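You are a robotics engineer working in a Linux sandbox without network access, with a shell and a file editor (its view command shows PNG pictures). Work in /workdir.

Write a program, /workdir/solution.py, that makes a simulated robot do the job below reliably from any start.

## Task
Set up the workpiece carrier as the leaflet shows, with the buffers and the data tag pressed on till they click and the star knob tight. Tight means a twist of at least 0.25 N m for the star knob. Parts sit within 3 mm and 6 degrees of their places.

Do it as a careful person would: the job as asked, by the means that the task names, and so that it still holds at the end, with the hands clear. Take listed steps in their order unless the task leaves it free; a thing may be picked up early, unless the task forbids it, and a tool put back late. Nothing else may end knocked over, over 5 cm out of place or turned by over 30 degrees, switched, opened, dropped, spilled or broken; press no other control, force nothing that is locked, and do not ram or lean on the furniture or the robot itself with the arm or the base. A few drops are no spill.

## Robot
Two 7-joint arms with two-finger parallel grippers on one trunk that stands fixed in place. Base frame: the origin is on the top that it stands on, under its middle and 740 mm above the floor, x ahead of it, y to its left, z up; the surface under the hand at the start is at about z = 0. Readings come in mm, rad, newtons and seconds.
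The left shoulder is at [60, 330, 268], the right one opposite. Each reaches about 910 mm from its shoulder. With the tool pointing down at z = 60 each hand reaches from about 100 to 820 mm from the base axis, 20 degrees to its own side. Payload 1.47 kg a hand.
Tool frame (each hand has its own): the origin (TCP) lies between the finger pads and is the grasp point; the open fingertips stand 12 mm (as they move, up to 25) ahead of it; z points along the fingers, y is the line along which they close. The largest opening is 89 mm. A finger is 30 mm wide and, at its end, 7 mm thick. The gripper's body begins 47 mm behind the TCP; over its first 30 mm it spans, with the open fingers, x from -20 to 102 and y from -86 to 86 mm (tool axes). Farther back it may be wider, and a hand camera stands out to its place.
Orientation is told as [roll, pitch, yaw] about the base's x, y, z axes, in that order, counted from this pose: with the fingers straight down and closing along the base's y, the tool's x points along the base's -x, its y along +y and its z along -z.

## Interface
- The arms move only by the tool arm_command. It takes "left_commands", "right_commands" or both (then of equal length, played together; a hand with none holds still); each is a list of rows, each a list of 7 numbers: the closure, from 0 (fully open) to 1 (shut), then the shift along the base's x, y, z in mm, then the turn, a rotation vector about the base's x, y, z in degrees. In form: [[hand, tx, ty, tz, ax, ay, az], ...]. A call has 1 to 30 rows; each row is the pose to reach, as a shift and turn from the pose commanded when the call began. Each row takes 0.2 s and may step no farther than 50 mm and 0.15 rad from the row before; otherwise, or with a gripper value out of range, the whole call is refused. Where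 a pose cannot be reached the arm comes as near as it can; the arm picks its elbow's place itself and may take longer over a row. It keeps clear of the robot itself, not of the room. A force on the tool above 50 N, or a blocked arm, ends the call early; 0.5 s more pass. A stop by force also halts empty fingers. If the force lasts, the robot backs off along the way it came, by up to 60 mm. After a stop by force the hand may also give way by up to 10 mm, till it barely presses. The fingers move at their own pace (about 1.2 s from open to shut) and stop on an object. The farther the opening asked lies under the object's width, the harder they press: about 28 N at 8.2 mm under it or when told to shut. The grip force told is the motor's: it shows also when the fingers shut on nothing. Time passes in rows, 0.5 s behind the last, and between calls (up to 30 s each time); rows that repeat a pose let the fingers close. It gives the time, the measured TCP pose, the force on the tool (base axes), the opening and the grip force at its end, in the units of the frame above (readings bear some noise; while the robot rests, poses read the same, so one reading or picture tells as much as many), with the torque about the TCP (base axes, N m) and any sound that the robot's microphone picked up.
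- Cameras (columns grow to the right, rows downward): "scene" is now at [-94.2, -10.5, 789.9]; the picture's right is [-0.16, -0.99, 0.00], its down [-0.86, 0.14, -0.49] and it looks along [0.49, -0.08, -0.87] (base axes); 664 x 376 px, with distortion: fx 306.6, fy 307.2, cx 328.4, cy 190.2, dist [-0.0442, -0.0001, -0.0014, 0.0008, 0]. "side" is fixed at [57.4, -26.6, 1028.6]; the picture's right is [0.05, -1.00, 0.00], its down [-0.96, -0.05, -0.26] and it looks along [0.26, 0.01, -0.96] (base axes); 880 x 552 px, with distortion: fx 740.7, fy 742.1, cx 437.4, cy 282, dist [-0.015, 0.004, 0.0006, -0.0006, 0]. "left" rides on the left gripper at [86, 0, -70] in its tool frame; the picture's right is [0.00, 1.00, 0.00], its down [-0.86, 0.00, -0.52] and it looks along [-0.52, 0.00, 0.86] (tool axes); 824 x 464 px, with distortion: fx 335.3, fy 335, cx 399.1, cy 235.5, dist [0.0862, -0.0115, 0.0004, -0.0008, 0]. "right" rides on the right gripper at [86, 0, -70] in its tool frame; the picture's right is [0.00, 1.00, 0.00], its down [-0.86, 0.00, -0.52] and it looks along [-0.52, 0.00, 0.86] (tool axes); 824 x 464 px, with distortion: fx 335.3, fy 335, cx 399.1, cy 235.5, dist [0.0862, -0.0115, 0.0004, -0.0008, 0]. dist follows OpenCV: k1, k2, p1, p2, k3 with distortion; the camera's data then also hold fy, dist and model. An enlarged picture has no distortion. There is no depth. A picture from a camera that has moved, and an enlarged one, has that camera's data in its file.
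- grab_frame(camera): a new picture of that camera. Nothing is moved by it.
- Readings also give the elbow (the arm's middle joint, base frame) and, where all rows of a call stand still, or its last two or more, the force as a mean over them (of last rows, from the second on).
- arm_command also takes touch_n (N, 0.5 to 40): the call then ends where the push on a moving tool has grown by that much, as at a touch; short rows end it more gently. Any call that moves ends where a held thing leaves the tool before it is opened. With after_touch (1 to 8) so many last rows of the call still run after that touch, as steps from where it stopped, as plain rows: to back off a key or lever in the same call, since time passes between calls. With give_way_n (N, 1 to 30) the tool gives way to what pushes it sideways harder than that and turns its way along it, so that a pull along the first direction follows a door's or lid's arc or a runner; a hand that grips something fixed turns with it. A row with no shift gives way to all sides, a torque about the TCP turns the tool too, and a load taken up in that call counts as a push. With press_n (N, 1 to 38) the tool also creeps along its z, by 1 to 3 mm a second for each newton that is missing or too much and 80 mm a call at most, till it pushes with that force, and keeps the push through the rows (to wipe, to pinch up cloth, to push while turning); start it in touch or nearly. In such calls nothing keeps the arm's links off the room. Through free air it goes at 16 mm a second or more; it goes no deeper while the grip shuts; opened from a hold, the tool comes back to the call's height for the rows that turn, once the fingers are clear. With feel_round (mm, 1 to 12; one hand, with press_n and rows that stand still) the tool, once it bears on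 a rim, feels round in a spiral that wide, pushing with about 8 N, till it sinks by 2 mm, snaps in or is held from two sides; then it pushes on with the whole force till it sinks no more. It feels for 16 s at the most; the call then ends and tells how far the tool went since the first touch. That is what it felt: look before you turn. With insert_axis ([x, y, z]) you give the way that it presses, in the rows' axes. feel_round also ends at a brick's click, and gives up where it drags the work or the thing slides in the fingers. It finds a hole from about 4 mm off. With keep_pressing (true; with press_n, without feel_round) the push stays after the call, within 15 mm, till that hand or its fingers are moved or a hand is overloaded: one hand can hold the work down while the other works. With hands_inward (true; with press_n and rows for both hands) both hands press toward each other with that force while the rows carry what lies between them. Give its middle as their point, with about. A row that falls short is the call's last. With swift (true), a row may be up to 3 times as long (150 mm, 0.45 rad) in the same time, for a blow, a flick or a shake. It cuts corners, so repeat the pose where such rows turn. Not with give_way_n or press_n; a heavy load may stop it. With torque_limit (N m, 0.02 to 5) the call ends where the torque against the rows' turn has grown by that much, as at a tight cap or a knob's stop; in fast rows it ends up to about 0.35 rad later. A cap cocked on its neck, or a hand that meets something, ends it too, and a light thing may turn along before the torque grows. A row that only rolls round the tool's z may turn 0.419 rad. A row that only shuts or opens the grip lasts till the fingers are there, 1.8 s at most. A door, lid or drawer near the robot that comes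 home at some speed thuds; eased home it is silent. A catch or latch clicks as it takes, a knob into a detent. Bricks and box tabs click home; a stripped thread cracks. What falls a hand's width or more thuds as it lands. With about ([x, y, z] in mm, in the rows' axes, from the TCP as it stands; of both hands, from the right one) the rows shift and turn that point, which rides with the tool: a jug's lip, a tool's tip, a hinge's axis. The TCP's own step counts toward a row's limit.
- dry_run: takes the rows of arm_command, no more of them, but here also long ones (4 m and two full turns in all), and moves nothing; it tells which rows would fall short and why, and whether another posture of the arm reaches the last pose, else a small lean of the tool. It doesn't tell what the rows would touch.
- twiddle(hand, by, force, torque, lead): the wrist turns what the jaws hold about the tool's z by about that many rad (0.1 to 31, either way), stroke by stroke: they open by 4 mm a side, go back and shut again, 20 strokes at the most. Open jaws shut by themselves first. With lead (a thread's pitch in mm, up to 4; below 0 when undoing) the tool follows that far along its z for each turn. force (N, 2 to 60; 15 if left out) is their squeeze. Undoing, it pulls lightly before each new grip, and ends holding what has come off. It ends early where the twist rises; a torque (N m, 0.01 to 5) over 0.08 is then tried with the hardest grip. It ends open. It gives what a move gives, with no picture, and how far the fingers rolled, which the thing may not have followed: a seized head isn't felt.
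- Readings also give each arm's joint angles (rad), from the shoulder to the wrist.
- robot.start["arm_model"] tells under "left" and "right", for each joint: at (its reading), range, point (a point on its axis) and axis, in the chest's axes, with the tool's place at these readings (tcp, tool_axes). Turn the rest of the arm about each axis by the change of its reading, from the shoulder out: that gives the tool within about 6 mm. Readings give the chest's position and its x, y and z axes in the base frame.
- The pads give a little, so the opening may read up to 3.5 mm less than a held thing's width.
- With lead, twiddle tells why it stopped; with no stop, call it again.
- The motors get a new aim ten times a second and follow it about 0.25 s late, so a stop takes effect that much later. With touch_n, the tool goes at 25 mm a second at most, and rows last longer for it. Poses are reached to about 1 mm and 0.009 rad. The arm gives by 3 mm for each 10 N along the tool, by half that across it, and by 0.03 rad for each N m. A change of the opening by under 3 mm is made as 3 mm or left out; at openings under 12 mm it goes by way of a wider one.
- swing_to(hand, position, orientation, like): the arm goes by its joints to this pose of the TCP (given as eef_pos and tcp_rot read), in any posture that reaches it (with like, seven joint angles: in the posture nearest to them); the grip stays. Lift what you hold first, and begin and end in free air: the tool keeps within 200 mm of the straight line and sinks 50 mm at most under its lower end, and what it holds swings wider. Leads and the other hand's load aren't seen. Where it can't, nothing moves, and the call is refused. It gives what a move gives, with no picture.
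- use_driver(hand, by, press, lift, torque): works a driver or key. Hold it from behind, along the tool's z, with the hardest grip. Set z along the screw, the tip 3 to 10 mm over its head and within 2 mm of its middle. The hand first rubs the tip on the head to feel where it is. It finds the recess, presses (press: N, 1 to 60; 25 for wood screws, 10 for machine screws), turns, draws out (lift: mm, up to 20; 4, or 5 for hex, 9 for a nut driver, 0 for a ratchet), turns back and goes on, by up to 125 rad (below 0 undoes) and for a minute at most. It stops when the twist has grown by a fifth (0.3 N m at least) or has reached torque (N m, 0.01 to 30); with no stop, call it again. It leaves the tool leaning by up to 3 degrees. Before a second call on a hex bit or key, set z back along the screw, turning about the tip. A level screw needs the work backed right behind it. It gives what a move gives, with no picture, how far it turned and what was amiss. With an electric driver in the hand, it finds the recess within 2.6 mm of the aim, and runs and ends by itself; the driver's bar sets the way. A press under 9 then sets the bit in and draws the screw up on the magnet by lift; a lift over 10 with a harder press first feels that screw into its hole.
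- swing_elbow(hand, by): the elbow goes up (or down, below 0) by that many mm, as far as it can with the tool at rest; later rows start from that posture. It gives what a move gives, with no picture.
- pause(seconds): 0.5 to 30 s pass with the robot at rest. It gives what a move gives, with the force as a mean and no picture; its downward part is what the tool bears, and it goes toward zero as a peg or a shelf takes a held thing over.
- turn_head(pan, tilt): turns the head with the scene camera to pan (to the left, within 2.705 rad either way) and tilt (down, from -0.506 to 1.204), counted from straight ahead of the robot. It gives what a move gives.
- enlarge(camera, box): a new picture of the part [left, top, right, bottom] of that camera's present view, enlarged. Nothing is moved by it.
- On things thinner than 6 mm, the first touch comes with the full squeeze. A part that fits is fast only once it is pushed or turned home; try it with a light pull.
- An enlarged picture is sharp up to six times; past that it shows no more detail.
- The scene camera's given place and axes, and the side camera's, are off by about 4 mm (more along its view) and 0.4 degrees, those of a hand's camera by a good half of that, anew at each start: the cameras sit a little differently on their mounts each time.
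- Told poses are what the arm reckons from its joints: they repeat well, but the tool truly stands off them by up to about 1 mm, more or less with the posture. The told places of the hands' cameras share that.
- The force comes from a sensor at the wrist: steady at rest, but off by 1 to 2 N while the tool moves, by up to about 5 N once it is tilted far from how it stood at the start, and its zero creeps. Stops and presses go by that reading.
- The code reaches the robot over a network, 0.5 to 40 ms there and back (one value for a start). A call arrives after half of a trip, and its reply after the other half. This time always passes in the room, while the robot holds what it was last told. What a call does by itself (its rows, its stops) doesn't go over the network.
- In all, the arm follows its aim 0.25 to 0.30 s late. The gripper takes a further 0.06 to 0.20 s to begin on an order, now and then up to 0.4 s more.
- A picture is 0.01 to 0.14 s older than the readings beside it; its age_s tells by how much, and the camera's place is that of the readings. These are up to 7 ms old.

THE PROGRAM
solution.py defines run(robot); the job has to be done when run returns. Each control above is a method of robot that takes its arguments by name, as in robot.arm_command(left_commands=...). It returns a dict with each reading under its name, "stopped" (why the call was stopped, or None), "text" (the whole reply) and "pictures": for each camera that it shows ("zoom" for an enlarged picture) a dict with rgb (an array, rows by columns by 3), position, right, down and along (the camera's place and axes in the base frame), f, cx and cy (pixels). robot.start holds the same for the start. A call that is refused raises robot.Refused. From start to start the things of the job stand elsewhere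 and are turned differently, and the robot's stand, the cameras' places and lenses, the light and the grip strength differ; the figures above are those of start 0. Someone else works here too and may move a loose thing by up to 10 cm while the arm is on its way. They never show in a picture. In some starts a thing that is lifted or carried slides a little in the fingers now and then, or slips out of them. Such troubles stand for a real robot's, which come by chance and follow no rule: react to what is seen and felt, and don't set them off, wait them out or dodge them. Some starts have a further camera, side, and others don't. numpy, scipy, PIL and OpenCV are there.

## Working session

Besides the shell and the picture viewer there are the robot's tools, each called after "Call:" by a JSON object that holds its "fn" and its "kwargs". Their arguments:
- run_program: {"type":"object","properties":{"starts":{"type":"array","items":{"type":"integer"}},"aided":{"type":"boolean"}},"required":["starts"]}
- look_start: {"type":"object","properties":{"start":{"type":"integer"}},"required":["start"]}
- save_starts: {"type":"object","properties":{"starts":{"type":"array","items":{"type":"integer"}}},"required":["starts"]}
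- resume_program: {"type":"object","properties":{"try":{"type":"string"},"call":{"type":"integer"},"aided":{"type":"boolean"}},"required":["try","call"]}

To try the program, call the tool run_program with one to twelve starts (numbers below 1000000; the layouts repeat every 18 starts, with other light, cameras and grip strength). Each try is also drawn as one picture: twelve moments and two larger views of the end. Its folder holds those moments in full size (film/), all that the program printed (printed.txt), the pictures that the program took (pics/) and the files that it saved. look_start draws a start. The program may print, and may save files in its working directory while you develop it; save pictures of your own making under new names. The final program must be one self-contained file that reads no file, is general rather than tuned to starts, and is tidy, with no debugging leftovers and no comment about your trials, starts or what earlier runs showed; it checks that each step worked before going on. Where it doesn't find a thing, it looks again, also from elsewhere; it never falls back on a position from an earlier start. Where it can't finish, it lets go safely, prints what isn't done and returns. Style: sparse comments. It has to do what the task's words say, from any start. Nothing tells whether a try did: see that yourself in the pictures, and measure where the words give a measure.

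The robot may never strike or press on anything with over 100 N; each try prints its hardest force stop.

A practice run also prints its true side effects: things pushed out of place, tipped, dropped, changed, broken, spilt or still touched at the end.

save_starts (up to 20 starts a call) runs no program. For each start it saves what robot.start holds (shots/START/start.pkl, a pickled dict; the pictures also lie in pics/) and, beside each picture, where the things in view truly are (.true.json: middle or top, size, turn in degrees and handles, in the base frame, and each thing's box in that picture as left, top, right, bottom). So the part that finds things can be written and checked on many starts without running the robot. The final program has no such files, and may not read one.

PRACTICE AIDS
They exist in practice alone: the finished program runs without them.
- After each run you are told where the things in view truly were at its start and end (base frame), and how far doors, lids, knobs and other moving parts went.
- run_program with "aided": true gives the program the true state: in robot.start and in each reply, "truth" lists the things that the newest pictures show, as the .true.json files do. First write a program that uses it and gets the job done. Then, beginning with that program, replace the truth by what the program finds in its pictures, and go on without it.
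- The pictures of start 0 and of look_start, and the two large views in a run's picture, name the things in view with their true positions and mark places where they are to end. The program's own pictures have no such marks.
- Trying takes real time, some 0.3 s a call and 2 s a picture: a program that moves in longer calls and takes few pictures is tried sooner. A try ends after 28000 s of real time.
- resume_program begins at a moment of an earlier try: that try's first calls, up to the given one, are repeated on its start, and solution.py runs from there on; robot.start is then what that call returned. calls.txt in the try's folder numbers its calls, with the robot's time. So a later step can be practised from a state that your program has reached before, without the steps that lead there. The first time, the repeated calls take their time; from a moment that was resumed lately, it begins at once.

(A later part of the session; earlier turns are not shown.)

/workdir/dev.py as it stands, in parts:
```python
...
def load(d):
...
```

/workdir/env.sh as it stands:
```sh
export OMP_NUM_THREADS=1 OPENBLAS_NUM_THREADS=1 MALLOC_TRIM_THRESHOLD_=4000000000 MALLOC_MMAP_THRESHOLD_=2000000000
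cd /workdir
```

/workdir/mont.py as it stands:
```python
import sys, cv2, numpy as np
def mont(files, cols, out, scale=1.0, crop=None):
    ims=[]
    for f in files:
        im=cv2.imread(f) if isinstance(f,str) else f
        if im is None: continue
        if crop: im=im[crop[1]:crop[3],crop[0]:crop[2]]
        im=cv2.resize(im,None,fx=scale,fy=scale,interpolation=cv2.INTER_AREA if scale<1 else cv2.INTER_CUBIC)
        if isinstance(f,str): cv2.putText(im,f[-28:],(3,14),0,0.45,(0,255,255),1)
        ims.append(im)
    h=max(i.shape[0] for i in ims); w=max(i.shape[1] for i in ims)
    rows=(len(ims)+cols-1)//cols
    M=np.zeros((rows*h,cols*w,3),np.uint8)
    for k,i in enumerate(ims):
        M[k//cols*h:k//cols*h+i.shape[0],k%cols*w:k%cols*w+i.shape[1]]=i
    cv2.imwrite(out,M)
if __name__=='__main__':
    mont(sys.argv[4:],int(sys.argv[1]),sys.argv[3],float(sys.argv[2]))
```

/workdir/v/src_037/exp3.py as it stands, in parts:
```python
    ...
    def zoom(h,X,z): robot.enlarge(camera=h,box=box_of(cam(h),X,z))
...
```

View /workdir/runs/037_start184/film.png

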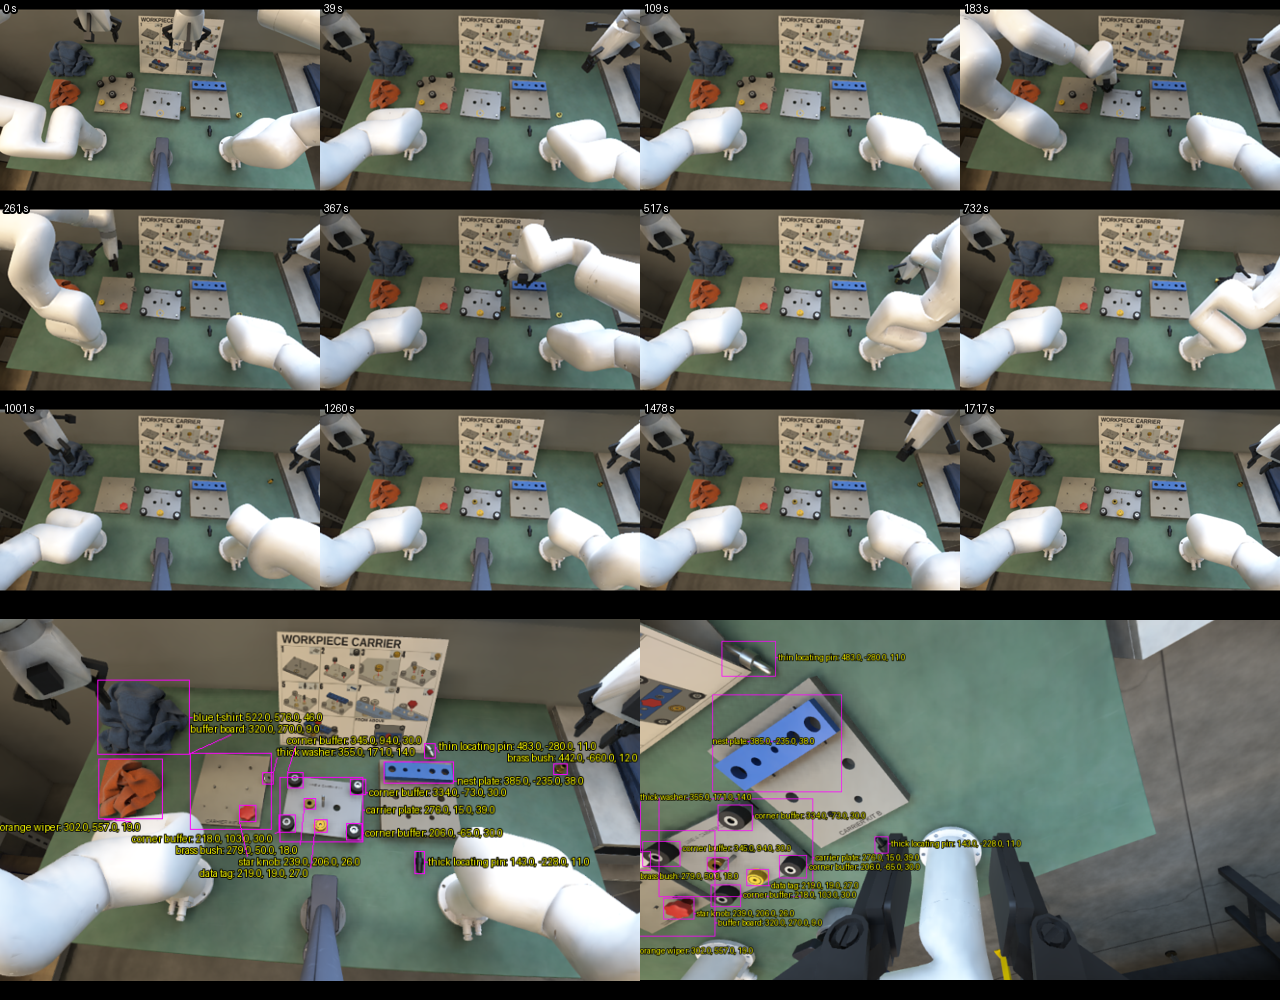

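```bash
cd /workdir && . ./env.sh && awk '$2>330 && $2<1120' runs/037_start184/calls.txt | grep -v dry_run | awk '{printf "%s:%s:%s ", $1,int($2),substr($4,1,3)}' | fold -w 240 | head -40; echo; python3 - <<'E'
import json,glob
for f in sorted(glob.glob('runs/037_start184/pics/*zoom.json')):
    d=json.load(open(f))
    n=int(f.split('/')[-1][:3])
    if n>150 and n<470: print(n, [round(x) for x in d['position']], [round(x,2) for x in d['along']], round(d['f']))
E
```

```text
201:330:arm 202:331:arm 203:331:enl 204:333:arm 205:335:arm 206:336:arm 207:337:arm 208:337:enl 210:340:arm 211:340:arm 212:340:enl 213:342:arm 214:347:arm 215:348:arm 216:350:arm 217:350:enl 219:354:arm 220:355:swi 222:358:arm 223:358:enl 
225:360:arm 226:360:enl 230:382:arm 231:385:arm 233:385:enl 234:385:arm 235:389:arm 236:390:arm 237:392:arm 239:397:arm 240:398:arm 241:399:arm 243:403:arm 245:405:arm 246:405:enl 248:410:arm 249:412:arm 250:412:enl 252:417:arm 253:419:arm 
255:421:arm 256:421:enl 258:426:arm 259:428:arm 260:428:enl 262:433:arm 263:435:arm 265:466:arm 266:466:enl 268:468:arm 269:468:enl 272:481:arm 273:482:arm 275:482:enl 276:483:arm 277:486:arm 278:488:arm 279:490:arm 281:494:arm 282:496:arm 
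283:497:arm 284:500:arm 285:501:arm 286:502:arm 288:504:arm 289:504:enl 291:507:arm 292:507:enl 294:511:arm 295:513:arm 297:513:enl 298:514:arm 299:517:arm 300:518:arm 301:520:arm 303:523:arm 304:524:arm 305:525:arm 307:529:arm 309:531:arm 
310:532:swi 311:532:enl 313:537:arm 314:539:arm 315:539:enl 317:544:arm 318:545:swi 320:548:arm 321:549:swi 322:549:enl 324:555:arm 325:557:arm 326:557:enl 328:562:arm 329:563:swi 331:592:arm 332:592:enl 333:593:swi 335:595:arm 336:595:enl 
337:603:swi 341:619:arm 342:620:arm 344:620:enl 345:621:arm 346:625:arm 347:626:arm 348:628:arm 349:629:arm 350:630:arm 352:632:arm 354:634:arm 355:634:enl 357:639:arm 358:641:arm 359:641:enl 361:646:arm 362:648:arm 364:650:arm 365:651:swi 
366:651:enl 368:656:arm 369:658:arm 370:658:enl 372:663:arm 373:665:arm 375:695:arm 376:695:enl 378:697:arm 379:697:enl 382:711:arm 383:713:arm 385:713:enl 386:714:arm 387:717:arm 388:718:arm 389:720:arm 391:725:arm 392:727:arm 393:729:arm 
394:731:arm 395:732:arm 396:734:arm 398:738:arm 399:738:enl 401:742:arm 402:742:enl 405:759:arm 406:760:arm 408:760:enl 409:761:arm 410:764:arm 411:766:arm 412:768:arm 414:768:arm 415:769:arm 416:771:arm 418:775:arm 420:777:arm 421:777:enl 
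423:782:arm 424:784:arm 425:784:enl 427:789:arm 428:791:arm 430:793:arm 431:793:enl 433:797:arm 434:799:arm 435:799:enl 437:805:arm 438:807:arm 440:839:arm 441:839:enl 443:842:arm 444:842:enl 445:857:swi 455:871:arm 456:872:arm 458:872:enl 
459:873:arm 460:876:arm 461:877:arm 462:879:arm 464:880:arm 465:882:arm 466:883:arm 468:885:arm 470:887:arm 471:888:swi 472:888:enl 474:893:arm 475:895:arm 476:895:enl 478:900:arm 479:901:swi 481:904:arm 482:905:swi 483:905:enl 485:910:arm 
486:913:arm 487:913:enl 489:918:arm 490:919:swi 492:951:arm 493:951:enl 494:952:swi 496:954:arm 497:954:enl 498:964:swi 502:975:arm 503:976:arm 505:976:enl 506:977:arm 507:980:arm 508:981:arm 509:983:arm 510:984:arm 511:985:arm 513:987:arm 
515:989:arm 516:989:enl 518:994:arm 519:996:arm 520:996:enl 522:1001:arm 523:1003:arm 525:1005:arm 526:1006:swi 527:1006:enl 529:1011:arm 530:1013:arm 531:1013:enl 533:1018:arm 534:1020:arm 536:1046:arm 537:1046:enl 539:1048:arm 540:1048:en
l 542:1060:swi 545:1065:arm 546:1068:arm 548:1068:enl 549:1069:arm 550:1072:arm 551:1073:arm 552:1075:arm 553:1076:swi 555:1080:arm 556:1082:arm 557:1084:arm 558:1086:arm 559:1087:arm 560:1088:arm 562:1091:arm 563:1091:enl 565:1093:arm 566:
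1093:enl 569:1107:arm 570:1109:arm 572:1109:enl 573:1110:arm 574:1114:arm 575:1115:arm 576:1117:arm 
154 [314, 72, 137] [-0.62, 0.21, -0.75] 443
161 [325, 65, 167] [-0.63, 0.22, -0.75] 441
166 [293, 59, 180] [-0.45, 0.26, -0.86] 441
171 [292, 59, 192] [-0.44, 0.26, -0.86] 441
175 [312, 244, 252] [0.0, -0.29, -0.96] 871
179 [410, 73, 251] [0.01, 0.0, -1.0] 876
186 [462, 279, 172] [-0.08, -0.43, -0.9] 838
196 [291, -49, 156] [-0.51, -0.1, -0.85] 443
202 [290, -50, 180] [-0.5, -0.1, -0.86] 441
207 [293, -65, 179] [-0.52, 0.0, -0.86] 441
212 [293, -68, 191] [-0.52, 0.01, -0.86] 441
215 [361, 428, 251] [0.0, -0.52, -0.85] 871
219 [360, 230, 251] [-0.1, -0.1, -0.99] 877
224 [394, 330, 132] [-0.78, -0.0, -0.63] 834
233 [322, 68, 116] [-0.7, -0.34, -0.63] 443
238 [339, 77, 141] [-0.7, -0.34, -0.63] 441
242 [307, 16, 171] [-0.52, 0.01, -0.85] 441
248 [305, 18, 185] [-0.52, -0.0, -0.86] 441
254 [288, 36, 250] [-0.37, -0.37, -0.85] 870
257 [388, -137, 251] [-0.51, -0.0, -0.86] 868
265 [279, -132, 191] [-0.16, 0.16, -0.97] 834
279 [396, 400, 486] [-0.13, 0.0, -0.99] 468
284 [211, 139, 469] [0.44, 0.0, -0.9] 468
290 [395, -401, 484] [-0.13, -0.0, -0.99] 468
294 [211, -141, 468] [0.44, -0.0, -0.9] 468
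302 [400, -538, 251] [-0.36, 0.37, -0.86] 875
305 [500, -366, 251] [-0.52, -0.0, -0.86] 872
311 [352, -269, 129] [0.08, -0.75, -0.65] 838
326 [352, -624, 250] [0.27, 0.27, -0.93] 874
329 [353, -427, 250] [0.0, -0.51, -0.86] 871
334 [449, -439, 166] [0.01, -0.52, -0.86] 838
349 [384, 170, 484] [-0.16, 0.0, -0.99] 468
353 [227, 380, 476] [0.36, 0.01, -0.93] 468
361 [383, -173, 483] [-0.16, -0.0, -0.99] 468
365 [227, -381, 474] [0.36, -0.0, -0.93] 468
372 [371, -352, 250] [-0.37, -0.37, -0.85] 870
376 [272, -525, 250] [0.11, 0.11, -0.99] 870
385 [379, -379, 108] [-0.87, -0.06, -0.48] 835
396 [394, 289, 475] [-0.21, 0.0, -0.98] 468
400 [187, 134, 479] [0.32, 0.0, -0.95] 468
407 [393, -292, 474] [-0.21, 0.0, -0.98] 468
412 [186, -135, 477] [0.33, -0.01, -0.94] 468
419 [417, -618, 250] [-0.37, 0.37, -0.85] 875
422 [479, -384, 252] [-0.5, -0.0, -0.86] 871
428 [510, -509, 128] [-0.76, 0.16, -0.63] 834
443 [352, -426, 250] [0.0, -0.52, -0.85] 875
446 [352, -624, 250] [0.26, 0.0, -0.97] 875
452 [537, -400, 99] [-0.48, -0.73, -0.48] 834
466 [395, 400, 485] [-0.13, -0.0, -0.99] 468
```

```bash
cd /workdir && . ./env.sh && ./build.sh dev && cat src/x_log.py && cat lg.sh tr.sh resume.py
```

```text
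import time as _time, pickle as _pickle
_LOG = dict(cell=None, n=0, v=0, t0=_time.time())
np.set_printoptions(precision=2, suppress=True, linewidth=200)
def log(*a):
    c = _LOG['cell']
    with open('log.txt', 'a') as f:
        print('%6.1f' % (c.reply['time'] if c else 0), *[x if not isinstance(x, str) else x.replace('\n', ' / ') for x in a], file=f)
def log_start(cell):
    _LOG['cell'] = cell
def _state(cell):
    return dict(things=[(t.kind, t.T, t.score, t.seat) for t in cell.things], clutter=cell.clutter,
                hands=[dict(mount=h.mount, mat=h.mat, opening=h.opening, grip=h.grip, held=h.held and cell.things.index(h.held)) for h in cell.hands],
                reply={k: v for k, v in cell.reply.items() if k != 'pictures'})
def log_step(cell, number):
    s = _state(cell); s['bare'] = cell.bare; s['start'] = {k: v for k, v in cell.robot.start.items() if k != 'pictures'}
    _pickle.dump(s, open('state%02d.pkl' % number, 'wb'))
def log_things(cell):
    log('   things', '; '.join('%s %d,%d,%d t%d s%.0f' % (t.kind, *t.centre, t.tilt, t.score * (100 if t.kind in PLATES else 1)) for t in cell.things if t.seat is None))
def log_views(tag, views, things, centre=None):
    for view in views:
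        im = np.ascontiguousarray(view.rgb[..., ::-1]).copy()
        for t in things:
            pts = apply(t.T, outline(t.kind, apply(inverse(t.T), view.eye), 2.0)[0]); pts = pts[view.sees(pts)]
            for u in view.project(pts): cv2.circle(im, tuple(np.round(u * 16).astype(int).tolist()), 14, (255, 0, 255), -1, cv2.LINE_AA, 4)
        cv2.imwrite('o%03d_%s_%s.jpg' % (view.n, tag, things[0].kind.replace(' ', '')), im)
_call, _picture = Cell.call, Cell.picture
def _logged_call(self, name, **a):
    r = _call(self, name, **a)
    side = 'left' if 'left_commands' in a or a.get('hand') == 'left' else 'right'
    opts = {k: v for k, v in a.items() if k not in ('left_commands', 'right_commands', 'hand', 'like', 'position', 'orientation')}
    extra = [l for l in r['text'].split('\n') if not l.startswith(('time', 'left_', 'right_', 'chest', 'head', 'left joints', 'right joints'))]
    with open('trace.txt', 'a') as f:
        print('%6.1f' % r['time'], name[:7], side[0], len(a.get(side + '_commands', ())), opts, np.array(r[side + '_eef_pos']), 'F', np.array(r[side + '_wrist_force']), 'gap', r[side + '_finger_gap'],
              'q', np.round(r[side + '_joint angles'], 1), ' / '.join(extra), file=f)
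    return r
def _logged_picture(self, hand, box):
    view = _picture(self, hand, box)
    _LOG['v'] += 1; view.n = _LOG['v']
    s = _state(self); s.update(hand=hand.name, T=hand.T, gap=hand.gap, told=view.told, f=view.f, middle=view.middle, png=cv2.imencode('.png', view.rgb)[1])
    _pickle.dump(s, open('v%03d.pkl' % view.n, 'wb'))
    return view
Cell.call, Cell.picture = _logged_call, _logged_picture
#!/bin/bash
# lg.sh RUN [FROM_STEP] [TO_STEP]: compact log
awk -v a="${2:-0}" -v b="${3:-99}" '/=== step/{s=$4} s>=a && s<=b' runs/$1/log.txt | sed -E 's/ +/ /g; s/\[ /[/g; s/ \]/]/g; s/stopped in row [0-9]+ \((left|right) hand\): //; s/; the commanded pose.*(got|one)//; s/the force on the tool changed by as much as was asked/TOUCH/' | cut -c1-${W:-220}
#!/bin/bash
awk -v a=$2 -v b=$3 '$1>=a && $1<=b' runs/$1/trace.txt | sed -E 's/ +/ /g; s/\[ /[/g; s/ \]/]/g; s/; the commanded pose[^\/]*//; s/stops so far: [0-9]+, the hardest at [0-9]+ N//; s/the force on the tool changed by as much as was asked/TOUCH/; s/arm_com //' | cut -c1-${W:-330}
"""resume.py RUN STEP [LAST]: builds a solution.py that goes on from that step's state; prints the call to resume from."""
import sys,pickle,base64,re,subprocess,zlib
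run,step=sys.argv[1],int(sys.argv[2]); last=int(sys.argv[3]) if len(sys.argv)>3 else 11
raw=open('runs/%s/state%02d.pkl'%(run,step),'rb').read(); s=pickle.loads(raw)
open('v/x_resume.py','w').write('''

PATIENCE = 6
def run(robot):
    import base64, zlib
    s = _pickle.loads(zlib.decompress(base64.b64decode(%r)))
    for k, v in s['start'].items():
        robot.start.setdefault(k, v)
    cell = Cell(robot); log_start(cell)
    cell.reply = robot.pause(seconds=0.5)
    cell.clutter, cell.bare = s['clutter'], s['bare']
    for k, T, sc, seat in s['things']:
        t = Thing(k, T, sc); t.seat = seat; cell.things.append(t)
    for h, d in zip(cell.hands, s['hands']):
        h.mount, h.mat, h.opening = d['mount'], d['mat'], d['opening']
    for number, (kind, at) in list(enumerate(STEPS))[%d:%d]:
        log('=== step', number, kind); log_step(cell, number)
        if not do_step(cell, kind, pose(at)):
            print('not done:', kind)
            break
'''%(base64.b64encode(zlib.compress(raw)).decode(),step,last+1))
subprocess.run(['./build.sh','dev','v/x_resume.py'])
t=s['reply']['time']; calls=[l.split() for l in open('runs/%s/calls.txt'%run)]
print(t,[c for c in calls if abs(float(c[1])-t)<0.3])
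```

Call:
{"fn": "run_program", "kwargs": {"starts": [184,187,182]}}

```text
start 184: the program ran to its end; ended at 1085 s after 488 calls; force stops 0; side effects: none; picture: runs/038_start184/film.png
truly, at the start (base frame, mm): carrier plate middle [276.0, 15.0, 39.0], turned -94.0 degrees; brass bush middle [253.0, -99.0, 18.0], turned 170.0 degrees; thin locating pin middle [483.0, -280.0, 11.0], turned -64.0 degrees; brass bush middle [238.0, -388.0, 12.0], turned 50.0 degrees; thick locating pin middle [143.0, -228.0, 11.0], turned 87.0 degrees; nest plate middle [385.0, -235.0, 38.0], turned -90.0 degrees; thick washer middle [355.0, 171.0, 14.0], turned 116.0 degrees; corner buffer middle [373.0, 363.0, 22.0], turned 95.0 degrees; corner buffer middle [445.0, 209.0, 16.0], turned 107.0 degrees; corner buffer middle [310.0, 281.0, 22.0], turned -99.0 degrees; corner buffer middle [409.0, 302.0, 22.0], turned -76.0 degrees; star knob middle [239.0, 206.0, 26.0], turned 104.0 degrees; data tag middle [260.0, 330.0, 19.0], turned 90.0 degrees; leaflet middle [571.0, -58.0, 133.0], turned -91.0 degrees; buffer board middle [320.0, 270.0, 9.0], turned -90.0 degrees; pin board middle [320.0, -235.0, 15.0], turned -90.0 degrees
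truly, at the end (base frame, mm): carrier plate middle [276.0, 14.0, 39.0], turned -94.0 degrees; brass bush middle [253.0, -100.0, 17.0], turned 170.0 degrees; thin locating pin middle [483.0, -280.0, 11.0], turned -64.0 degrees; brass bush middle [238.0, -388.0, 12.0], turned 50.0 degrees; thick locating pin middle [143.0, -228.0, 11.0], turned 87.0 degrees; nest plate middle [385.0, -235.0, 38.0], turned -90.0 degrees; thick washer middle [355.0, 171.0, 14.0], turned 115.0 degrees; corner buffer middle [335.0, -74.0, 30.0], turned 40.0 degrees; corner buffer middle [207.0, -66.0, 30.0], turned -113.0 degrees; corner buffer middle [217.0, 102.0, 30.0], turned -152.0 degrees; corner buffer middle [345.0, 94.0, 30.0], turned -61.0 degrees; star knob middle [239.0, 206.0, 26.0], turned 104.0 degrees; data tag middle [260.0, 330.0, 19.0], turned 90.0 degrees; orange wiper middle [302.0, 557.0, 19.0], its own corners [[203.0, 536.0, 26.0], [215.0, 613.0, 1.0], [401.0, 656.0, 1.0], [273.0, 512.0, 10.0]], 28% lying open; blue t-shirt middle [522.0, 576.0, 46.0], its own corners (two of the hem, then the upper outer ends) [[423.0, 619.0, 2.0], [455.0, 600.0, 1.0], [425.0, 536.0, 31.0], [425.0, 551.0, 4.0]], the middle of its top edge [580.0, 554.0, 79.0], 13% lying open; buffer board middle [320.0, 270.0, 9.0], turned -90.0 degrees
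stopped in row 9 (left hand): the held thing left the tool; looking again
the buffer is not fast yet; looking again
the buffer is not fast yet; looking again
the buffer is not fast yet; looking again
the buffer is not fast yet; looking again
the buffer is not fast yet; looking again
the buffer is not fast yet; looking again
the buffer is not fast yet; looking again
the buffer is not fast yet; looking again
the buffer is not fast yet; looking again
not done: buffer, tag, bush, bush, thin pin, thick pin, nest, washer, knob

start 187: the program ran to its end; ended at 801 s after 402 calls; force stops 0; side effects: none; picture: runs/038_start187/film.png
truly, at the start (base frame, mm): carrier plate middle [270.0, -44.0, 39.0], turned -23.0 degrees; brass bush middle [325.0, -222.0, 22.0], turned -87.0 degrees; thin locating pin middle [199.0, -376.0, 27.0], turned -138.0 degrees; brass bush middle [331.0, -342.0, 22.0], turned -87.0 degrees; thick locating pin middle [195.0, -233.0, 27.0], turned 172.0 degrees; nest plate middle [398.0, -279.0, 38.0], turned -87.0 degrees; thick washer middle [366.0, 320.0, 13.0], turned 28.0 degrees; corner buffer middle [394.0, 112.0, 17.0], turned 26.0 degrees; corner buffer middle [428.0, 241.0, 22.0], turned 141.0 degrees; corner buffer middle [330.0, 240.0, 22.0], turned -149.0 degrees; corner buffer middle [320.0, 175.0, 22.0], turned 90.0 degrees; star knob middle [232.0, 165.0, 26.0], turned 0.0 degrees; data tag middle [245.0, 289.0, 19.0], turned -53.0 degrees; buffer board middle [320.0, 220.0, 9.0], turned -90.0 degrees; leaflet middle [574.0, -35.0, 133.0], turned -87.0 degrees; pin board middle [333.0, -282.0, 15.0], turned -87.0 degrees
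truly, at the end (base frame, mm): carrier plate middle [271.0, -44.0, 39.0], turned -23.0 degrees; brass bush middle [238.0, -30.0, 18.0], turned -2.0 degrees; thin locating pin middle [238.0, -29.0, 37.0], turned 43.0 degrees; brass bush middle [304.0, -58.0, 17.0], turned -22.0 degrees; thick locating pin middle [304.0, -57.0, 37.0], turned -69.0 degrees; nest plate middle [271.0, -43.0, 49.0], turned -23.0 degrees; thick washer middle [270.0, -44.0, 61.0], turned 76.0 degrees; corner buffer middle [323.0, -136.0, 30.0], turned -41.0 degrees; corner buffer middle [168.0, -70.0, 30.0], turned 84.0 degrees; corner buffer middle [218.0, 48.0, 30.0], turned 172.0 degrees; corner buffer middle [373.0, -18.0, 30.0], turned 67.0 degrees; star knob middle [271.0, -44.0, 79.0], turned 121.0 degrees; data tag middle [248.0, -96.0, 27.0], turned 3.0 degrees; orange wiper middle [302.0, 507.0, 19.0], its own corners [[203.0, 486.0, 26.0], [215.0, 563.0, 1.0], [401.0, 606.0, 1.0], [273.0, 462.0, 10.0]], 28% lying open; blue t-shirt middle [522.0, 526.0, 46.0], its own corners (two of the hem, then the upper outer ends) [[423.0, 569.0, 2.0], [455.0, 550.0, 1.0], [425.0, 486.0, 31.0], [425.0, 501.0, 4.0]], the middle of its top edge [580.0, 504.0, 79.0], 13% lying open; pin board middle [333.0, -282.0, 15.0], turned -87.0 degrees

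start 182: the program ran to its end; ended at 812 s after 405 calls; force stops 0; side effects: none; picture: runs/038_start182/film.png
truly, at the start (base frame, mm): carrier plate middle [340.0, -18.0, 39.0], turned 161.0 degrees; brass bush middle [308.0, -399.0, 12.0], turned 81.0 degrees; thin locating pin middle [198.0, -316.0, 27.0], turned 140.0 degrees; brass bush middle [445.0, -313.0, 12.0], turned -7.0 degrees; thick locating pin middle [309.0, -173.0, 27.0], turned -99.0 degrees; nest plate middle [385.0, -285.0, 38.0], turned -90.0 degrees; thick washer middle [275.0, 258.0, 16.0], turned -98.0 degrees; corner buffer middle [419.0, 328.0, 22.0], turned 99.0 degrees; corner buffer middle [441.0, 161.0, 19.0], turned -109.0 degrees; corner buffer middle [341.0, 295.0, 22.0], turned 82.0 degrees; corner buffer middle [328.0, 174.0, 22.0], turned -52.0 degrees; star knob middle [260.0, 175.0, 26.0], turned 174.0 degrees; data tag middle [283.0, 318.0, 19.0], turned 82.0 degrees; leaflet middle [577.0, -39.0, 133.0], turned -91.0 degrees; blue t-shirt middle [521.0, 526.0, 46.0], its own corners (two of the hem, then the upper outer ends) [[423.0, 569.0, 2.0], [455.0, 551.0, 1.0], [424.0, 486.0, 31.0], [425.0, 501.0, 4.0]], the middle of its top edge [580.0, 505.0, 79.0], 13% lying open; buffer board middle [335.0, 250.0, 9.0], turned -98.0 degrees
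truly, at the end (base frame, mm): carrier plate middle [340.0, -18.0, 39.0], turned 161.0 degrees; brass bush middle [374.0, -30.0, 18.0], turned -153.0 degrees; thin locating pin middle [374.0, -30.0, 37.0], turned -75.0 degrees; brass bush middle [306.0, -6.0, 17.0], turned -15.0 degrees; thick locating pin middle [306.0, -6.0, 37.0], turned -73.0 degrees; nest plate middle [341.0, -18.0, 49.0], turned 161.0 degrees; thick washer middle [341.0, -18.0, 61.0], turned 176.0 degrees; corner buffer middle [440.0, 15.0, 30.0], turned 103.0 degrees; corner buffer middle [282.0, 69.0, 30.0], turned -173.0 degrees; corner buffer middle [399.0, -106.0, 30.0], turned 41.0 degrees; corner buffer middle [240.0, -52.0, 30.0], turned -86.0 degrees; star knob middle [340.0, -18.0, 79.0], turned -51.0 degrees; data tag middle [359.0, 35.0, 27.0], turned 151.0 degrees; orange wiper middle [302.0, 507.0, 19.0], its own corners [[203.0, 486.0, 26.0], [215.0, 563.0, 1.0], [401.0, 606.0, 1.0], [273.0, 463.0, 10.0]], 28% lying open; blue t-shirt middle [521.0, 526.0, 46.0], its own corners (two of the hem, then the upper outer ends) [[423.0, 569.0, 2.0], [455.0, 551.0, 1.0], [424.0, 486.0, 31.0], [425.0, 501.0, 4.0]], the middle of its top edge [580.0, 505.0, 79.0], 13% lying open; pin board middle [320.0, -285.0, 15.0], turned -90.0 degrees
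```

```bash
cd /workdir && W=200 ./lg.sh 038_start184 3 3 | head -40; grep -n "heard" runs/038_start184/trace.txt | sed -E 's/ +/ /g' | cut -c1-260
```

```text
 245.3 === step 3 buffer
 251.4 elbow left [-51. 286. 541.] [9. 371. 559.] [-21. 330. 555.]
 255.6 inspect buffer [446.59 208.09 16.32] [30, 31] [('buffer', 23, 158), ('buffer', 23, 158), ('buffer', 23, 158), ('buffer', 23, 158)] [447.52 208.28 16.61]
 255.6 plan left 2.1 b 0 w 38 10 final [-0.39 -0. -0.92] [206. -66. 52.] [0. 0. -1.]
 268.8 pregrasp 32 0.87 291 [-0.88 1.77 0.09]
 273.1 down [-0.09 -0.04 0.37] False [447.48 208.26 16.67] 23
 274.7 shut 34.9 38 [0.3 -0.4 0.2]
 279.3 TROUBLE the held thing left the tool
 286.9 elbow left [-151. 428. 454.] [-138. 262. 480.] [-154. 331. 475.]
 316.0 things leaflet 476,-57,132 t0 s0; nest 384,-235,37 t0 s90; carrier 276,15,9 t0 s88; board B 320,-235,12 t0 s92; board A 321,270,5 t0 s62; knob 239,207,26 t2 s82; tag 262,329,20 t5 s100; bush 23
 351.0 inspect buffer [360.47 144.68 15.62] [37, 38] [('buffer', 20, 94), ('buffer', 21, 94), ('buffer', 159, 84), ('buffer', 159, 84)] [361.51 143.6 16.71]
 351.0 plan left 2.49 b 0 w 38 10 final [-0.09 0.34 -0.94] [207. -64. 48.] [0. -0. -1.]
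 358.9 pregrasp 39 0.62 248 [-0.99 1.34 0.87]
 363.2 down [-0.21 -0.62 0.1] False [361.42 143.58 16.78] 21
 365.6 shut 35.2 38 [0.3 0.5 0.9]
 375.1 in hand 0.58 [0.56 0.58 0.58 0.58 0.58 0.58 0.15] [-1.67 0.38 1.31] 4.0
 375.1 carrier 40 0.84 541 [0.86 -1.98 0.43] -0.5
 378.4 lower 6 [-0.07 -0.56 13.21] True
 380.2 lower 15 [0.23 -0.66 11.21] True
 382.0 in hand 0.61 [0.53 0.61 0.61 0.61 0.61 0.61 0.19] [-1.07 -0.26 -1.45] 10.6
 382.0 carrier 41 0.85 518 [-0.1 0.03 0.49] -0.04
 385.4 lower 6 [0.01 -0.09 13.] True
 387.9 lower 15 [0.01 0.01 -0.1] False
 393.0 carrier 42 0.87 490 [-0.05 -0.07 0.61] 0.07
 393.0 seat buffer 0.68 [-0.02 -0.07 0.31] 0.1
 397.8 carrier 43 0.86 582 [0.1 0.02 0.53] -0.04
 408.2 fasten [0.35 -0.74 -2.87] False
 411.1 carrier 44 0.85 539 [0.11 -0.22 0.52] 0.1
 411.1 seat buffer 0.68 [-0.12 -0.32 -0.59] 0.1
 411.1 TROUBLE the buffer is not fast yet
 421.9 elbow left [-25. 213. 528.] [-60. 309. 540.] [-41. 244. 535.]
 427.9 elbow left [-104. 364. 514.] [-63. 258. 529.] [-92. 321. 524.]
 431.3 elbow right [-137. -335. 492.] [-74. -442. 509.] [-109. -395. 505.]
 444.1 elbow right [-104. -354. 516.] [-63. -258. 529.] [-90. -309. 524.]
 444.1 things leaflet 476,-57,132 t0 s0; nest 384,-235,38 t0 s90; carrier 275,14,9 t0 s86; board B 319,-235,12 t0 s91; board A 321,270,5 t0 s64; knob 239,207,24 t1 s98; tag 261,331,17 t6 s125; bush 25
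 480.4 carrier 49 0.88 589 [0.88 -0.91 0.61] -0.08
 490.8 fasten [0.86 -0.87 -2.87] False
 493.7 carrier 50 0.87 581 [0.24 0.37 0.44] 0.01
 493.7 seat buffer 0.67 [-0.06 -0.2 -0.79] 0.1
 493.7 TROUBLE the buffer is not fast yet
43: 154.6 arm_com l 27 {'touch_n': 33} [334.2 -75.3 64.9] F [0. 0.2 0.9] gap 0.0 q [ 0.6 0.3 0.4 2.2 -0.2 0.7 0.6] heard: snap / stopped in row 26 (left hand): the force on the tool changed by as much as was asked; the commanded pose now lies on the row's line
65: 199.9 arm_com l 27 {'touch_n': 33} [346.4 92.9 64.8] F [0.1 0.3 0.8] gap 0.0 q [ 0.4 -0. 0.3 2.6 0. 0.6 0.7] heard: snap / stopped in row 24 (left hand): the force on the tool changed by as much as was asked; the commanded pose now lies on the row's line, 
86: 242.5 arm_com l 27 {'touch_n': 33} [218.7 101.4 64.8] F [0.4 0.4 0.8] gap 0.0 q [ 0.6 -0.3 0.4 2.9 0.3 0.6 0.3] heard: snap / stopped in row 22 (left hand): the force on the tool changed by as much as was asked; the commanded pose now lies on the row's lin
```

```bash
cd /workdir && W=300 ./tr.sh 038_start184 366 412; echo; W=300 ./tr.sh 038_start184 225 245
```

```text
 367.6 l 7 {'touch_n': 15} [363.4 137.2 63.9] F [0. 0.2 -0.4] gap 35.2 q [0.1 0.2 0.5 2.4 -0.4 1. -0.6] 
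 371.2 l 15 {} [175.3 10.2 104.7] F [-0.2 0.4 -0.1] gap 35.2 q [0.4 -0.3 0.8 2.7 0.4 0.7 0.4] 
 375.1 l 5 {'touch_n': 15} [207.8 -64. 81.] F [-0.1 0.6 -0.2] gap 35.2 q [0.2 0.2 1. 2.4 -0.2 0.7 0.8] 
 376.6 l 1 {'touch_n': 15} [206.2 -64.9 69.2] F [0.1 0.9 -0.4] gap 35.2 q [0.3 0.2 0.9 2.5 -0.3 0.6 0.9] 
 378.4 l 13 {'touch_n': 6} [206.3 -65.2 63.3] F [-0.1 0.8 0.9] gap 35.2 q [0.3 0.2 0.9 2.5 -0.4 0.5 0.9] stopped in row 7 (left hand): TOUCH
 380.2 l 10 {'touch_n': 15} [206.6 -65.3 61.3] F [0.5 0.6 -0.8] gap 34.9 q [0.3 0.2 0.9 2.5 -0.4 0.5 0.9] stopped in row 6 (left hand): TOUCH
 381.3 l 3 {'touch_n': 15} [206.2 -65. 69.5] F [0.2 1.1 -0.5] gap 35.5 q [0.3 0.2 0.9 2.5 -0.3 0.5 0.9] 
 382.0 l 1 {} [206.3 -65. 81.1] F [0. 0.9 -0.1] gap 35.5 q [0.2 0.1 1. 2.5 -0.2 0.6 0.8] 
 383.5 l 2 {'touch_n': 15} [203. -62.5 67.9] F [0.1 0.9 -0.5] gap 35.5 q [0.3 0.1 0.9 2.6 -0.6 0.4 1.2] 
 385.4 l 14 {'touch_n': 6} [202.8 -62.7 61.3] F [0. 1.4 0.3] gap 35.5 q [0.3 0.1 0.9 2.6 -0.7 0.4 1.2] stopped in row 7 (left hand): TOUCH
 387.9 l 10 {'touch_n': 15} [202.8 -62.6 48.2] F [-0.8 2.7 3.8] gap 37.2 q [0.4 0.2 0.8 2.6 -0.8 0.4 1.4] 
 389.3 l 1 {} [202.9 -62.6 48.2] F [-0.2 0.6 0.2] gap 44.4 q [0.4 0.2 0.8 2.6 -0.8 0.4 1.4] 
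 390.6 l 3 {} [190.9 -54.5 100.1] F [0.3 0.8 -0.2] gap 44.4 q [0.4 -0.1 0.9 2.6 -0.2 0.4 0.9] 
 393.0 l 8 {} [219.6 33. 179.7] F [0.1 0.3 0.1] gap 44.4 q [0.5 -0.5 0.6 2.6 0.3 1. 0.8] 
 395.3 l 3 {} [210. -40.9 125.9] F [0.2 0.1 -0.1] gap 0.0 q [0.5 -0.1 0.7 2.4 0.1 0.8 0.7] 
 397.1 l 1 {'touch_n': 15} [206.6 -66.1 106.9] F [-0.1 0.8 -0.1] gap 0.0 q [0.5 0. 0.7 2.4 -0. 0.7 0.7] 
 397.8 l 1 {} [206.7 -65.8 106.9] F [0. 1.1 0.1] gap 0.0 q [0.5 0. 0.7 2.4 -0. 0.7 0.7] 
 399.7 l 1 {'touch_n': 15} [207. -65.6 80.2] F [0.5 0.5 0.] gap 0.0 q [0.5 0.1 0.7 2.4 -0.1 0.7 0.8] 
 405.0 l 27 {'touch_n': 33} [207.4 -66.4 64.7] F [0.2 0.7 1.1] gap 0.0 q [0.5 0.2 0.7 2.4 -0.2 0.6 0.8] stopped in row 24 (left hand): TOUCH
 408.2 l 27 {'touch_n': 40} [207.3 -66.4 64.7] F [-0.4 0. 1.] gap 0.0 q [0.5 0.2 0.7 2.4 -0.2 0.6 0.8] stopped in row 13 (left hand): TOUCH
 409.3 l 3 {} [207.4 -65.9 119.9] F [0. 0.6 0.3] gap 0.0 q [0.5 0. 0.7 2.4 -0. 0.8 0.7] 
 411.1 l 1 {} [207.5 -66.1 119.7] F [0. 0.7 0.1] gap 69.5 q [0.5 0. 0.7 2.4 -0. 0.8 0.7] 

 225.6 l 1 {'touch_n': 15} [224. 101. 68.8] F [-0.2 0. -0.1] gap 36.7 q [0.6 -0.2 0.4 2.8 0.3 0.8 0.4] 
 227.6 l 14 {'touch_n': 6} [223.6 100.9 61.1] F [-0.4 0.5 0.5] gap 37.6 q [0.6 -0.2 0.4 2.8 0.3 0.7 0.4] stopped in row 7 (left hand): TOUCH
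 229.9 l 9 {'touch_n': 15} [223.9 100.8 51.] F [-5.4 2.3 8.5] gap 37.2 q [0.5 -0.2 0.4 2.8 0.2 0.7 0.4] 
 231.8 l 1 {} [223.7 100.9 50.9] F [-0.1 -0.3 0.1] gap 44.0 q [0.5 -0.2 0.4 2.8 0.2 0.7 0.4] 
 232.9 l 3 {} [233.1 98.6 102.] F [-0.4 0.9 -0.4] gap 44.0 q [0.5 -0.3 0.3 2.7 0.2 0.9 0.4] 
 234.9 l 3 {} [218.6 100.9 107.6] F [-0.1 0.3 -0.2] gap 0.0 q [0.6 -0.5 0.4 2.9 0.3 0.8 0.2] 
 235.7 l 1 {} [218.7 100.9 107.6] F [0.1 0.5 0.1] gap 0.0 q [0.6 -0.5 0.4 2.9 0.3 0.8 0.2] 
 237.5 l 1 {'touch_n': 15} [218.1 101.8 79.] F [-0.2 0.7 -0.3] gap 0.0 q [0.6 -0.4 0.4 2.9 0.3 0.6 0.3] 
 242.5 l 27 {'touch_n': 33} [218.7 101.4 64.8] F [0.4 0.4 0.8] gap 0.0 q [0.6 -0.3 0.4 2.9 0.3 0.6 0.3] heard: snap / stopped in row 22 (left hand): TOUCH
 243.6 l 3 {} [217.6 102.2 119.8] F [0.3 0.5 -0.3] gap 0.0 q [0.6 -0.5 0.4 2.8 0.3 0.8 0.3] 
```

```bash
cd /workdir && ls runs | awk -F_ '{print $1}' | uniq -c | tr '\n' ' '; grep -h " fasten " runs/0{29,30,33,35,38}_*/log.txt | awk '{print $NF}' | sort | uniq -c; grep " fasten .*False" runs/0{21,23,29,30,33,35}_*/log.txt | sed -E 's/ +/ /g' | head -20
```

```text
      1 002       1 003       1 004       1 005       1 006       9 007       8 008       1 009       4 010       6 011       8 012       1 013       1 014       1 015       1 016      12 017       1 018       1 019       1 020      12 021       1 022      12 023       1 024       1 025       1 026       1 027       1 028      12 029      12 030       1 031       1 032      12 033       1 034      12 035       8 036      12 037       3 038       9 False
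    253 True
```

```bash
cd /workdir && . ./env.sh; awk '$2>408 && $2<416' runs/038_start184/calls.txt; cat > solution.py <<'E'
import numpy as np
def run(robot):
    def go(c, dz, n=1, **k):
        r = robot.arm_command(left_commands=[[c, 0, 0, dz*(i+1)/n, 0, 0, 0] for i in range(n)], **k)
        print(round(r['time'],1), np.round(r['left_eef_pos'],1), np.round(r['left_wrist_force'],1), r['left_finger_gap'], [l for l in r['text'].split('\n') if l.startswith(('heard','stopped'))])
        return r
    z = robot.start['left_eef_pos'][2]
    go(1-50/88.9, 0)
    r = go(1-50/88.9, 49 - z, 20, touch_n=6)
    c = 1-29/88.9
    go(c, 0)
    for k in range(10):
        go(c, 1.0, 1)
    go(c, 20, 5)
E
```

```text
229 408.2 s arm_command
230 409.3 s arm_command
231 411.1 s arm_command
232 411.1 s enlarge
233 411.5 s dry_run
234 414.1 s arm_command
235 414.1 s enlarge
236 414.2 s dry_run
```

Call:
{"fn": "resume_program", "kwargs": {"try": "038_start184", "call": 231}}

```text
start 184: the program ran to its end; ended at 427 s after 14 calls; force stops 0; side effects: carrier buffer1 is still touched; picture: runs/039_start184/film.png
truly, at the start (base frame, mm): carrier plate middle [276.0, 15.0, 39.0], turned -94.0 degrees; brass bush middle [253.0, -99.0, 18.0], turned 170.0 degrees; thin locating pin middle [483.0, -280.0, 11.0], turned -64.0 degrees; brass bush middle [238.0, -388.0, 12.0], turned 50.0 degrees; thick locating pin middle [143.0, -228.0, 11.0], turned 87.0 degrees; nest plate middle [385.0, -235.0, 38.0], turned -90.0 degrees; thick washer middle [355.0, 171.0, 14.0], turned 116.0 degrees; corner buffer middle [373.0, 363.0, 22.0], turned 95.0 degrees; corner buffer middle [445.0, 209.0, 16.0], turned 107.0 degrees; corner buffer middle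 [310.0, 281.0, 22.0], turned -99.0 degrees; corner buffer middle [409.0, 302.0, 22.0], turned -76.0 degrees; star knob middle [239.0, 206.0, 26.0], turned 104.0 degrees; data tag middle [260.0, 330.0, 19.0], turned 90.0 degrees; leaflet middle [571.0, -58.0, 133.0], turned -91.0 degrees; buffer board middle [320.0, 270.0, 9.0], turned -90.0 degrees; pin board middle [320.0, -235.0, 15.0], turned -90.0 degrees
truly, at the end (base frame, mm): carrier plate middle [276.0, 15.0, 39.0], turned -94.0 degrees; brass bush middle [253.0, -99.0, 18.0], turned 170.0 degrees; thin locating pin middle [483.0, -280.0, 11.0], turned -64.0 degrees; brass bush middle [238.0, -388.0, 12.0], turned 50.0 degrees; thick locating pin middle [143.0, -228.0, 11.0], turned 87.0 degrees; nest plate middle [385.0, -235.0, 38.0], turned -90.0 degrees; thick washer middle [355.0, 171.0, 14.0], turned 115.0 degrees; corner buffer middle [334.0, -73.0, 30.0], turned 40.0 degrees; corner buffer middle [206.0, -65.0, 60.0], turned -113.0 degrees; corner buffer middle [218.0, 103.0, 30.0], turned -153.0 degrees; corner buffer middle [345.0, 94.0, 30.0], turned -61.0 degrees; star knob middle [239.0, 206.0, 26.0], turned 104.0 degrees; data tag middle [260.0, 330.0, 19.0], turned 90.0 degrees; pin board middle [320.0, -235.0, 15.0], turned -90.0 degrees; leaflet middle [571.0, -58.0, 133.0], turned -91.0 degrees; buffer board middle [320.0, 270.0, 9.0], turned -90.0 degrees
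412.2 [207.5 -65.8 119.8] [-0.1  0.9 -0.1] 49.6 []
416.7 [207.5 -66.1  48.8] [-0.1  0.6 -0.1] 49.6 []
418.1 [207.4 -66.   49. ] [-0.1  0.8 -0.3] 37.6 []
418.8 [207.3 -65.8  49.7] [-0.3  0.7  0.2] 37.6 []
419.5 [207.4 -66.1  50.7] [0.1 0.8 0.2] 37.6 []
420.3 [207.7 -65.9  51.8] [ 0.3  0.8 -0.2] 37.6 []
421.0 [207.5 -65.7  52.7] [0.  0.6 0.1] 37.6 []
421.7 [207.7 -65.9  53.7] [ 0.1  0.6 -0.2] 37.6 []
422.5 [207.6 -65.7  54.5] [-0.3  0.4 -0.4] 37.6 []
423.2 [207.5 -65.5  55.4] [-0.6  0.6 -0.2] 37.6 []
423.9 [207.8 -65.5  56.4] [-0.5  0.3 -0.4] 37.6 []
424.7 [207.6 -65.3  57.5] [ 0.   0.4 -0.3] 37.6 []
425.4 [207.5 -65.5  58.1] [-0.1  0.3  0. ] 37.6 []
426.9 [207.3 -65.6  78.6] [ 0.1  0.4 -0.3] 37.6 []
```

```bash
cd /workdir && . ./env.sh; cd runs/037_start184/pics && ls | grep zoom.png | tr '\n' ' ' | cut -c1-1500; cd /workdir; P=runs/037_start184/pics; python3 mont.py 4 0.45 v/m1.png $P/{257,265,305,311,326,334,372,385,419,428,443,452}_zoom.png
```

```text
009_zoom.png 014_zoom.png 020_zoom.png 025_zoom.png 033_zoom.png 038_zoom.png 045_zoom.png 050_zoom.png 058_zoom.png 061_zoom.png 067_zoom.png 078_zoom.png 084_zoom.png 088_zoom.png 094_zoom.png 097_zoom.png 100_zoom.png 106_zoom.png 115_zoom.png 123_zoom.png 127_zoom.png 133_zoom.png 136_zoom.png 139_zoom.png 145_zoom.png 154_zoom.png 161_zoom.png 166_zoom.png 171_zoom.png 175_zoom.png 179_zoom.png 186_zoom.png 196_zoom.png 202_zoom.png 207_zoom.png 212_zoom.png 215_zoom.png 219_zoom.png 224_zoom.png 233_zoom.png 238_zoom.png 242_zoom.png 248_zoom.png 254_zoom.png 257_zoom.png 265_zoom.png 279_zoom.png 284_zoom.png 290_zoom.png 294_zoom.png 302_zoom.png 305_zoom.png 311_zoom.png 326_zoom.png 329_zoom.png 334_zoom.png 349_zoom.png 353_zoom.png 361_zoom.png 365_zoom.png 372_zoom.png 376_zoom.png 385_zoom.png 396_zoom.png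 400_zoom.png 407_zoom.png 412_zoom.png 419_zoom.png 422_zoom.png 428_zoom.png 443_zoom.png 446_zoom.png 452_zoom.png 466_zoom.png 470_zoom.png 476_zoom.png 480_zoom.png 487_zoom.png 490_zoom.png 504_zoom.png 519_zoom.png 523_zoom.png 530_zoom.png 534_zoom.png 541_zoom.png 545_zoom.png 553_zoom.png 564_zoom.png 568_zoom.png 576_zoom.png 580_zoom.png 586_zoom.png 589_zoom.png 598_zoom.png 613_zoom.png 616_zoom.png 622_zoom.png 636_zoom.png 639_zoom.png 644_zoom.png 653_zoom.png 659_zoom.png 662_zoom.png 666_zoom.png 672_zoom.png 679_zoom.png 683_zoom.png 689_zoom.png 693_zoom.png 700_zoom.png 703_zoom.png 709_zoom.png 713_zoom.png 720_zoom.png 724_zoom.png 731_z
```

View /workdir/v/m1.png

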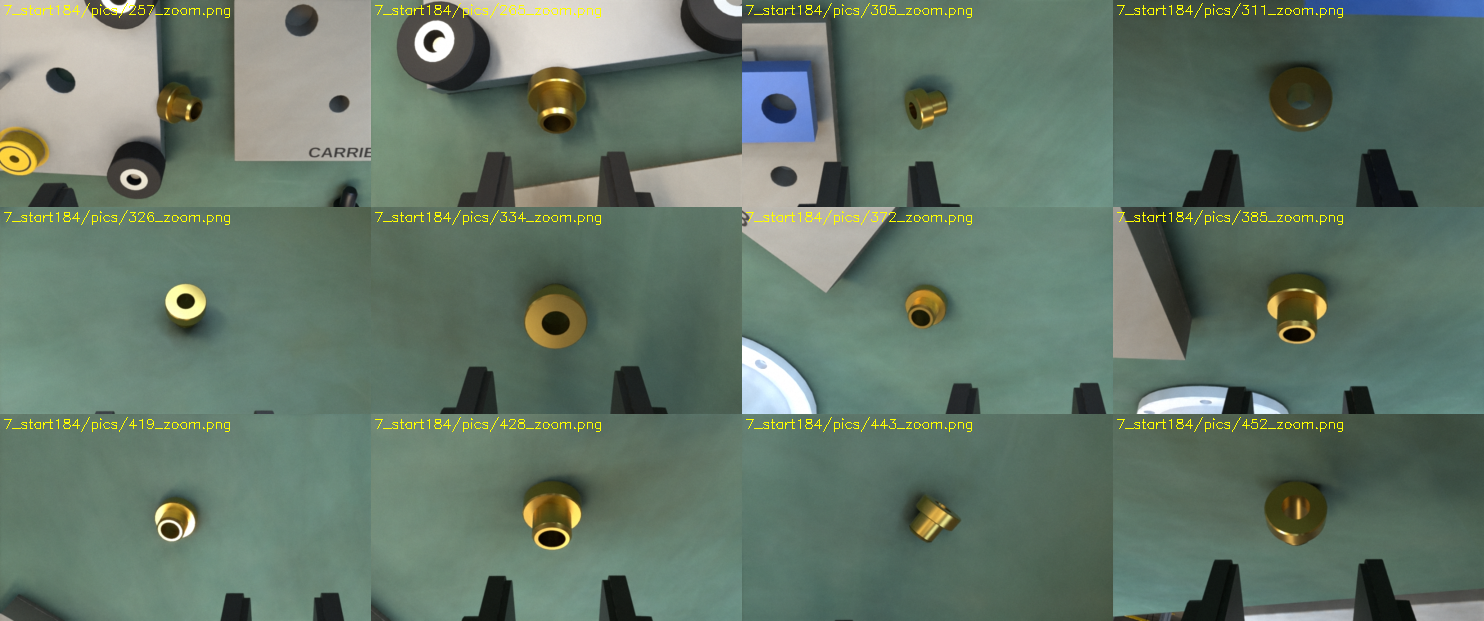

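```bash
cd /workdir && . ./env.sh && P=runs/037_start184/pics; python3 - <<'E'
import json,glob
for f in sorted(glob.glob('runs/037_start184/pics/*zoom.json')):
    d=json.load(open(f))
    n=int(f.split('/')[-1][:3])
    if 440<n<700 and d['f']>500:
        p,a=d['position'],d['along']
        print(n, [round(x) for x in p], 'looks at', [round(p[i]-a[i]*(p[2]-12)/a[2]) for i in (0,1)], round(d['f']))
E
python3 mont.py 4 0.45 v/m1.png $P/{487,504,541,545,553,586,589,598,613,622,636,644}_zoom.png
```

```text
443 [352, -426, 250] looks at [352, -572] 875
446 [352, -624, 250] looks at [416, -624] 875
452 [537, -400, 99] looks at [449, -531] 834
487 [380, -411, 251] looks at [237, -411] 868
490 [209, -512, 250] looks at [266, -456] 873
504 [386, -411, 107] looks at [219, -370] 840
541 [381, -339, 251] looks at [279, -441] 870
545 [282, -511, 251] looks at [306, -485] 875
553 [350, -475, 108] looks at [225, -355] 835
586 [380, -340, 251] looks at [276, -442] 875
589 [280, -512, 250] looks at [305, -488] 875
598 [344, -272, 108] looks at [226, -398] 840
613 [305, -354, 250] looks at [305, -498] 875
616 [540, -416, 250] looks at [539, -489] 876
622 [481, -322, 96] looks at [406, -457] 834
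636 [304, -552, 250] looks at [375, -481] 874
639 [305, -353, 249] looks at [305, -498] 871
644 [385, -370, 166] looks at [406, -462] 838
662 [494, -478, 251] looks at [422, -477] 871
666 [557, -710, 252] looks at [417, -709] 875
672 [571, -537, 126] looks at [450, -615] 838
```

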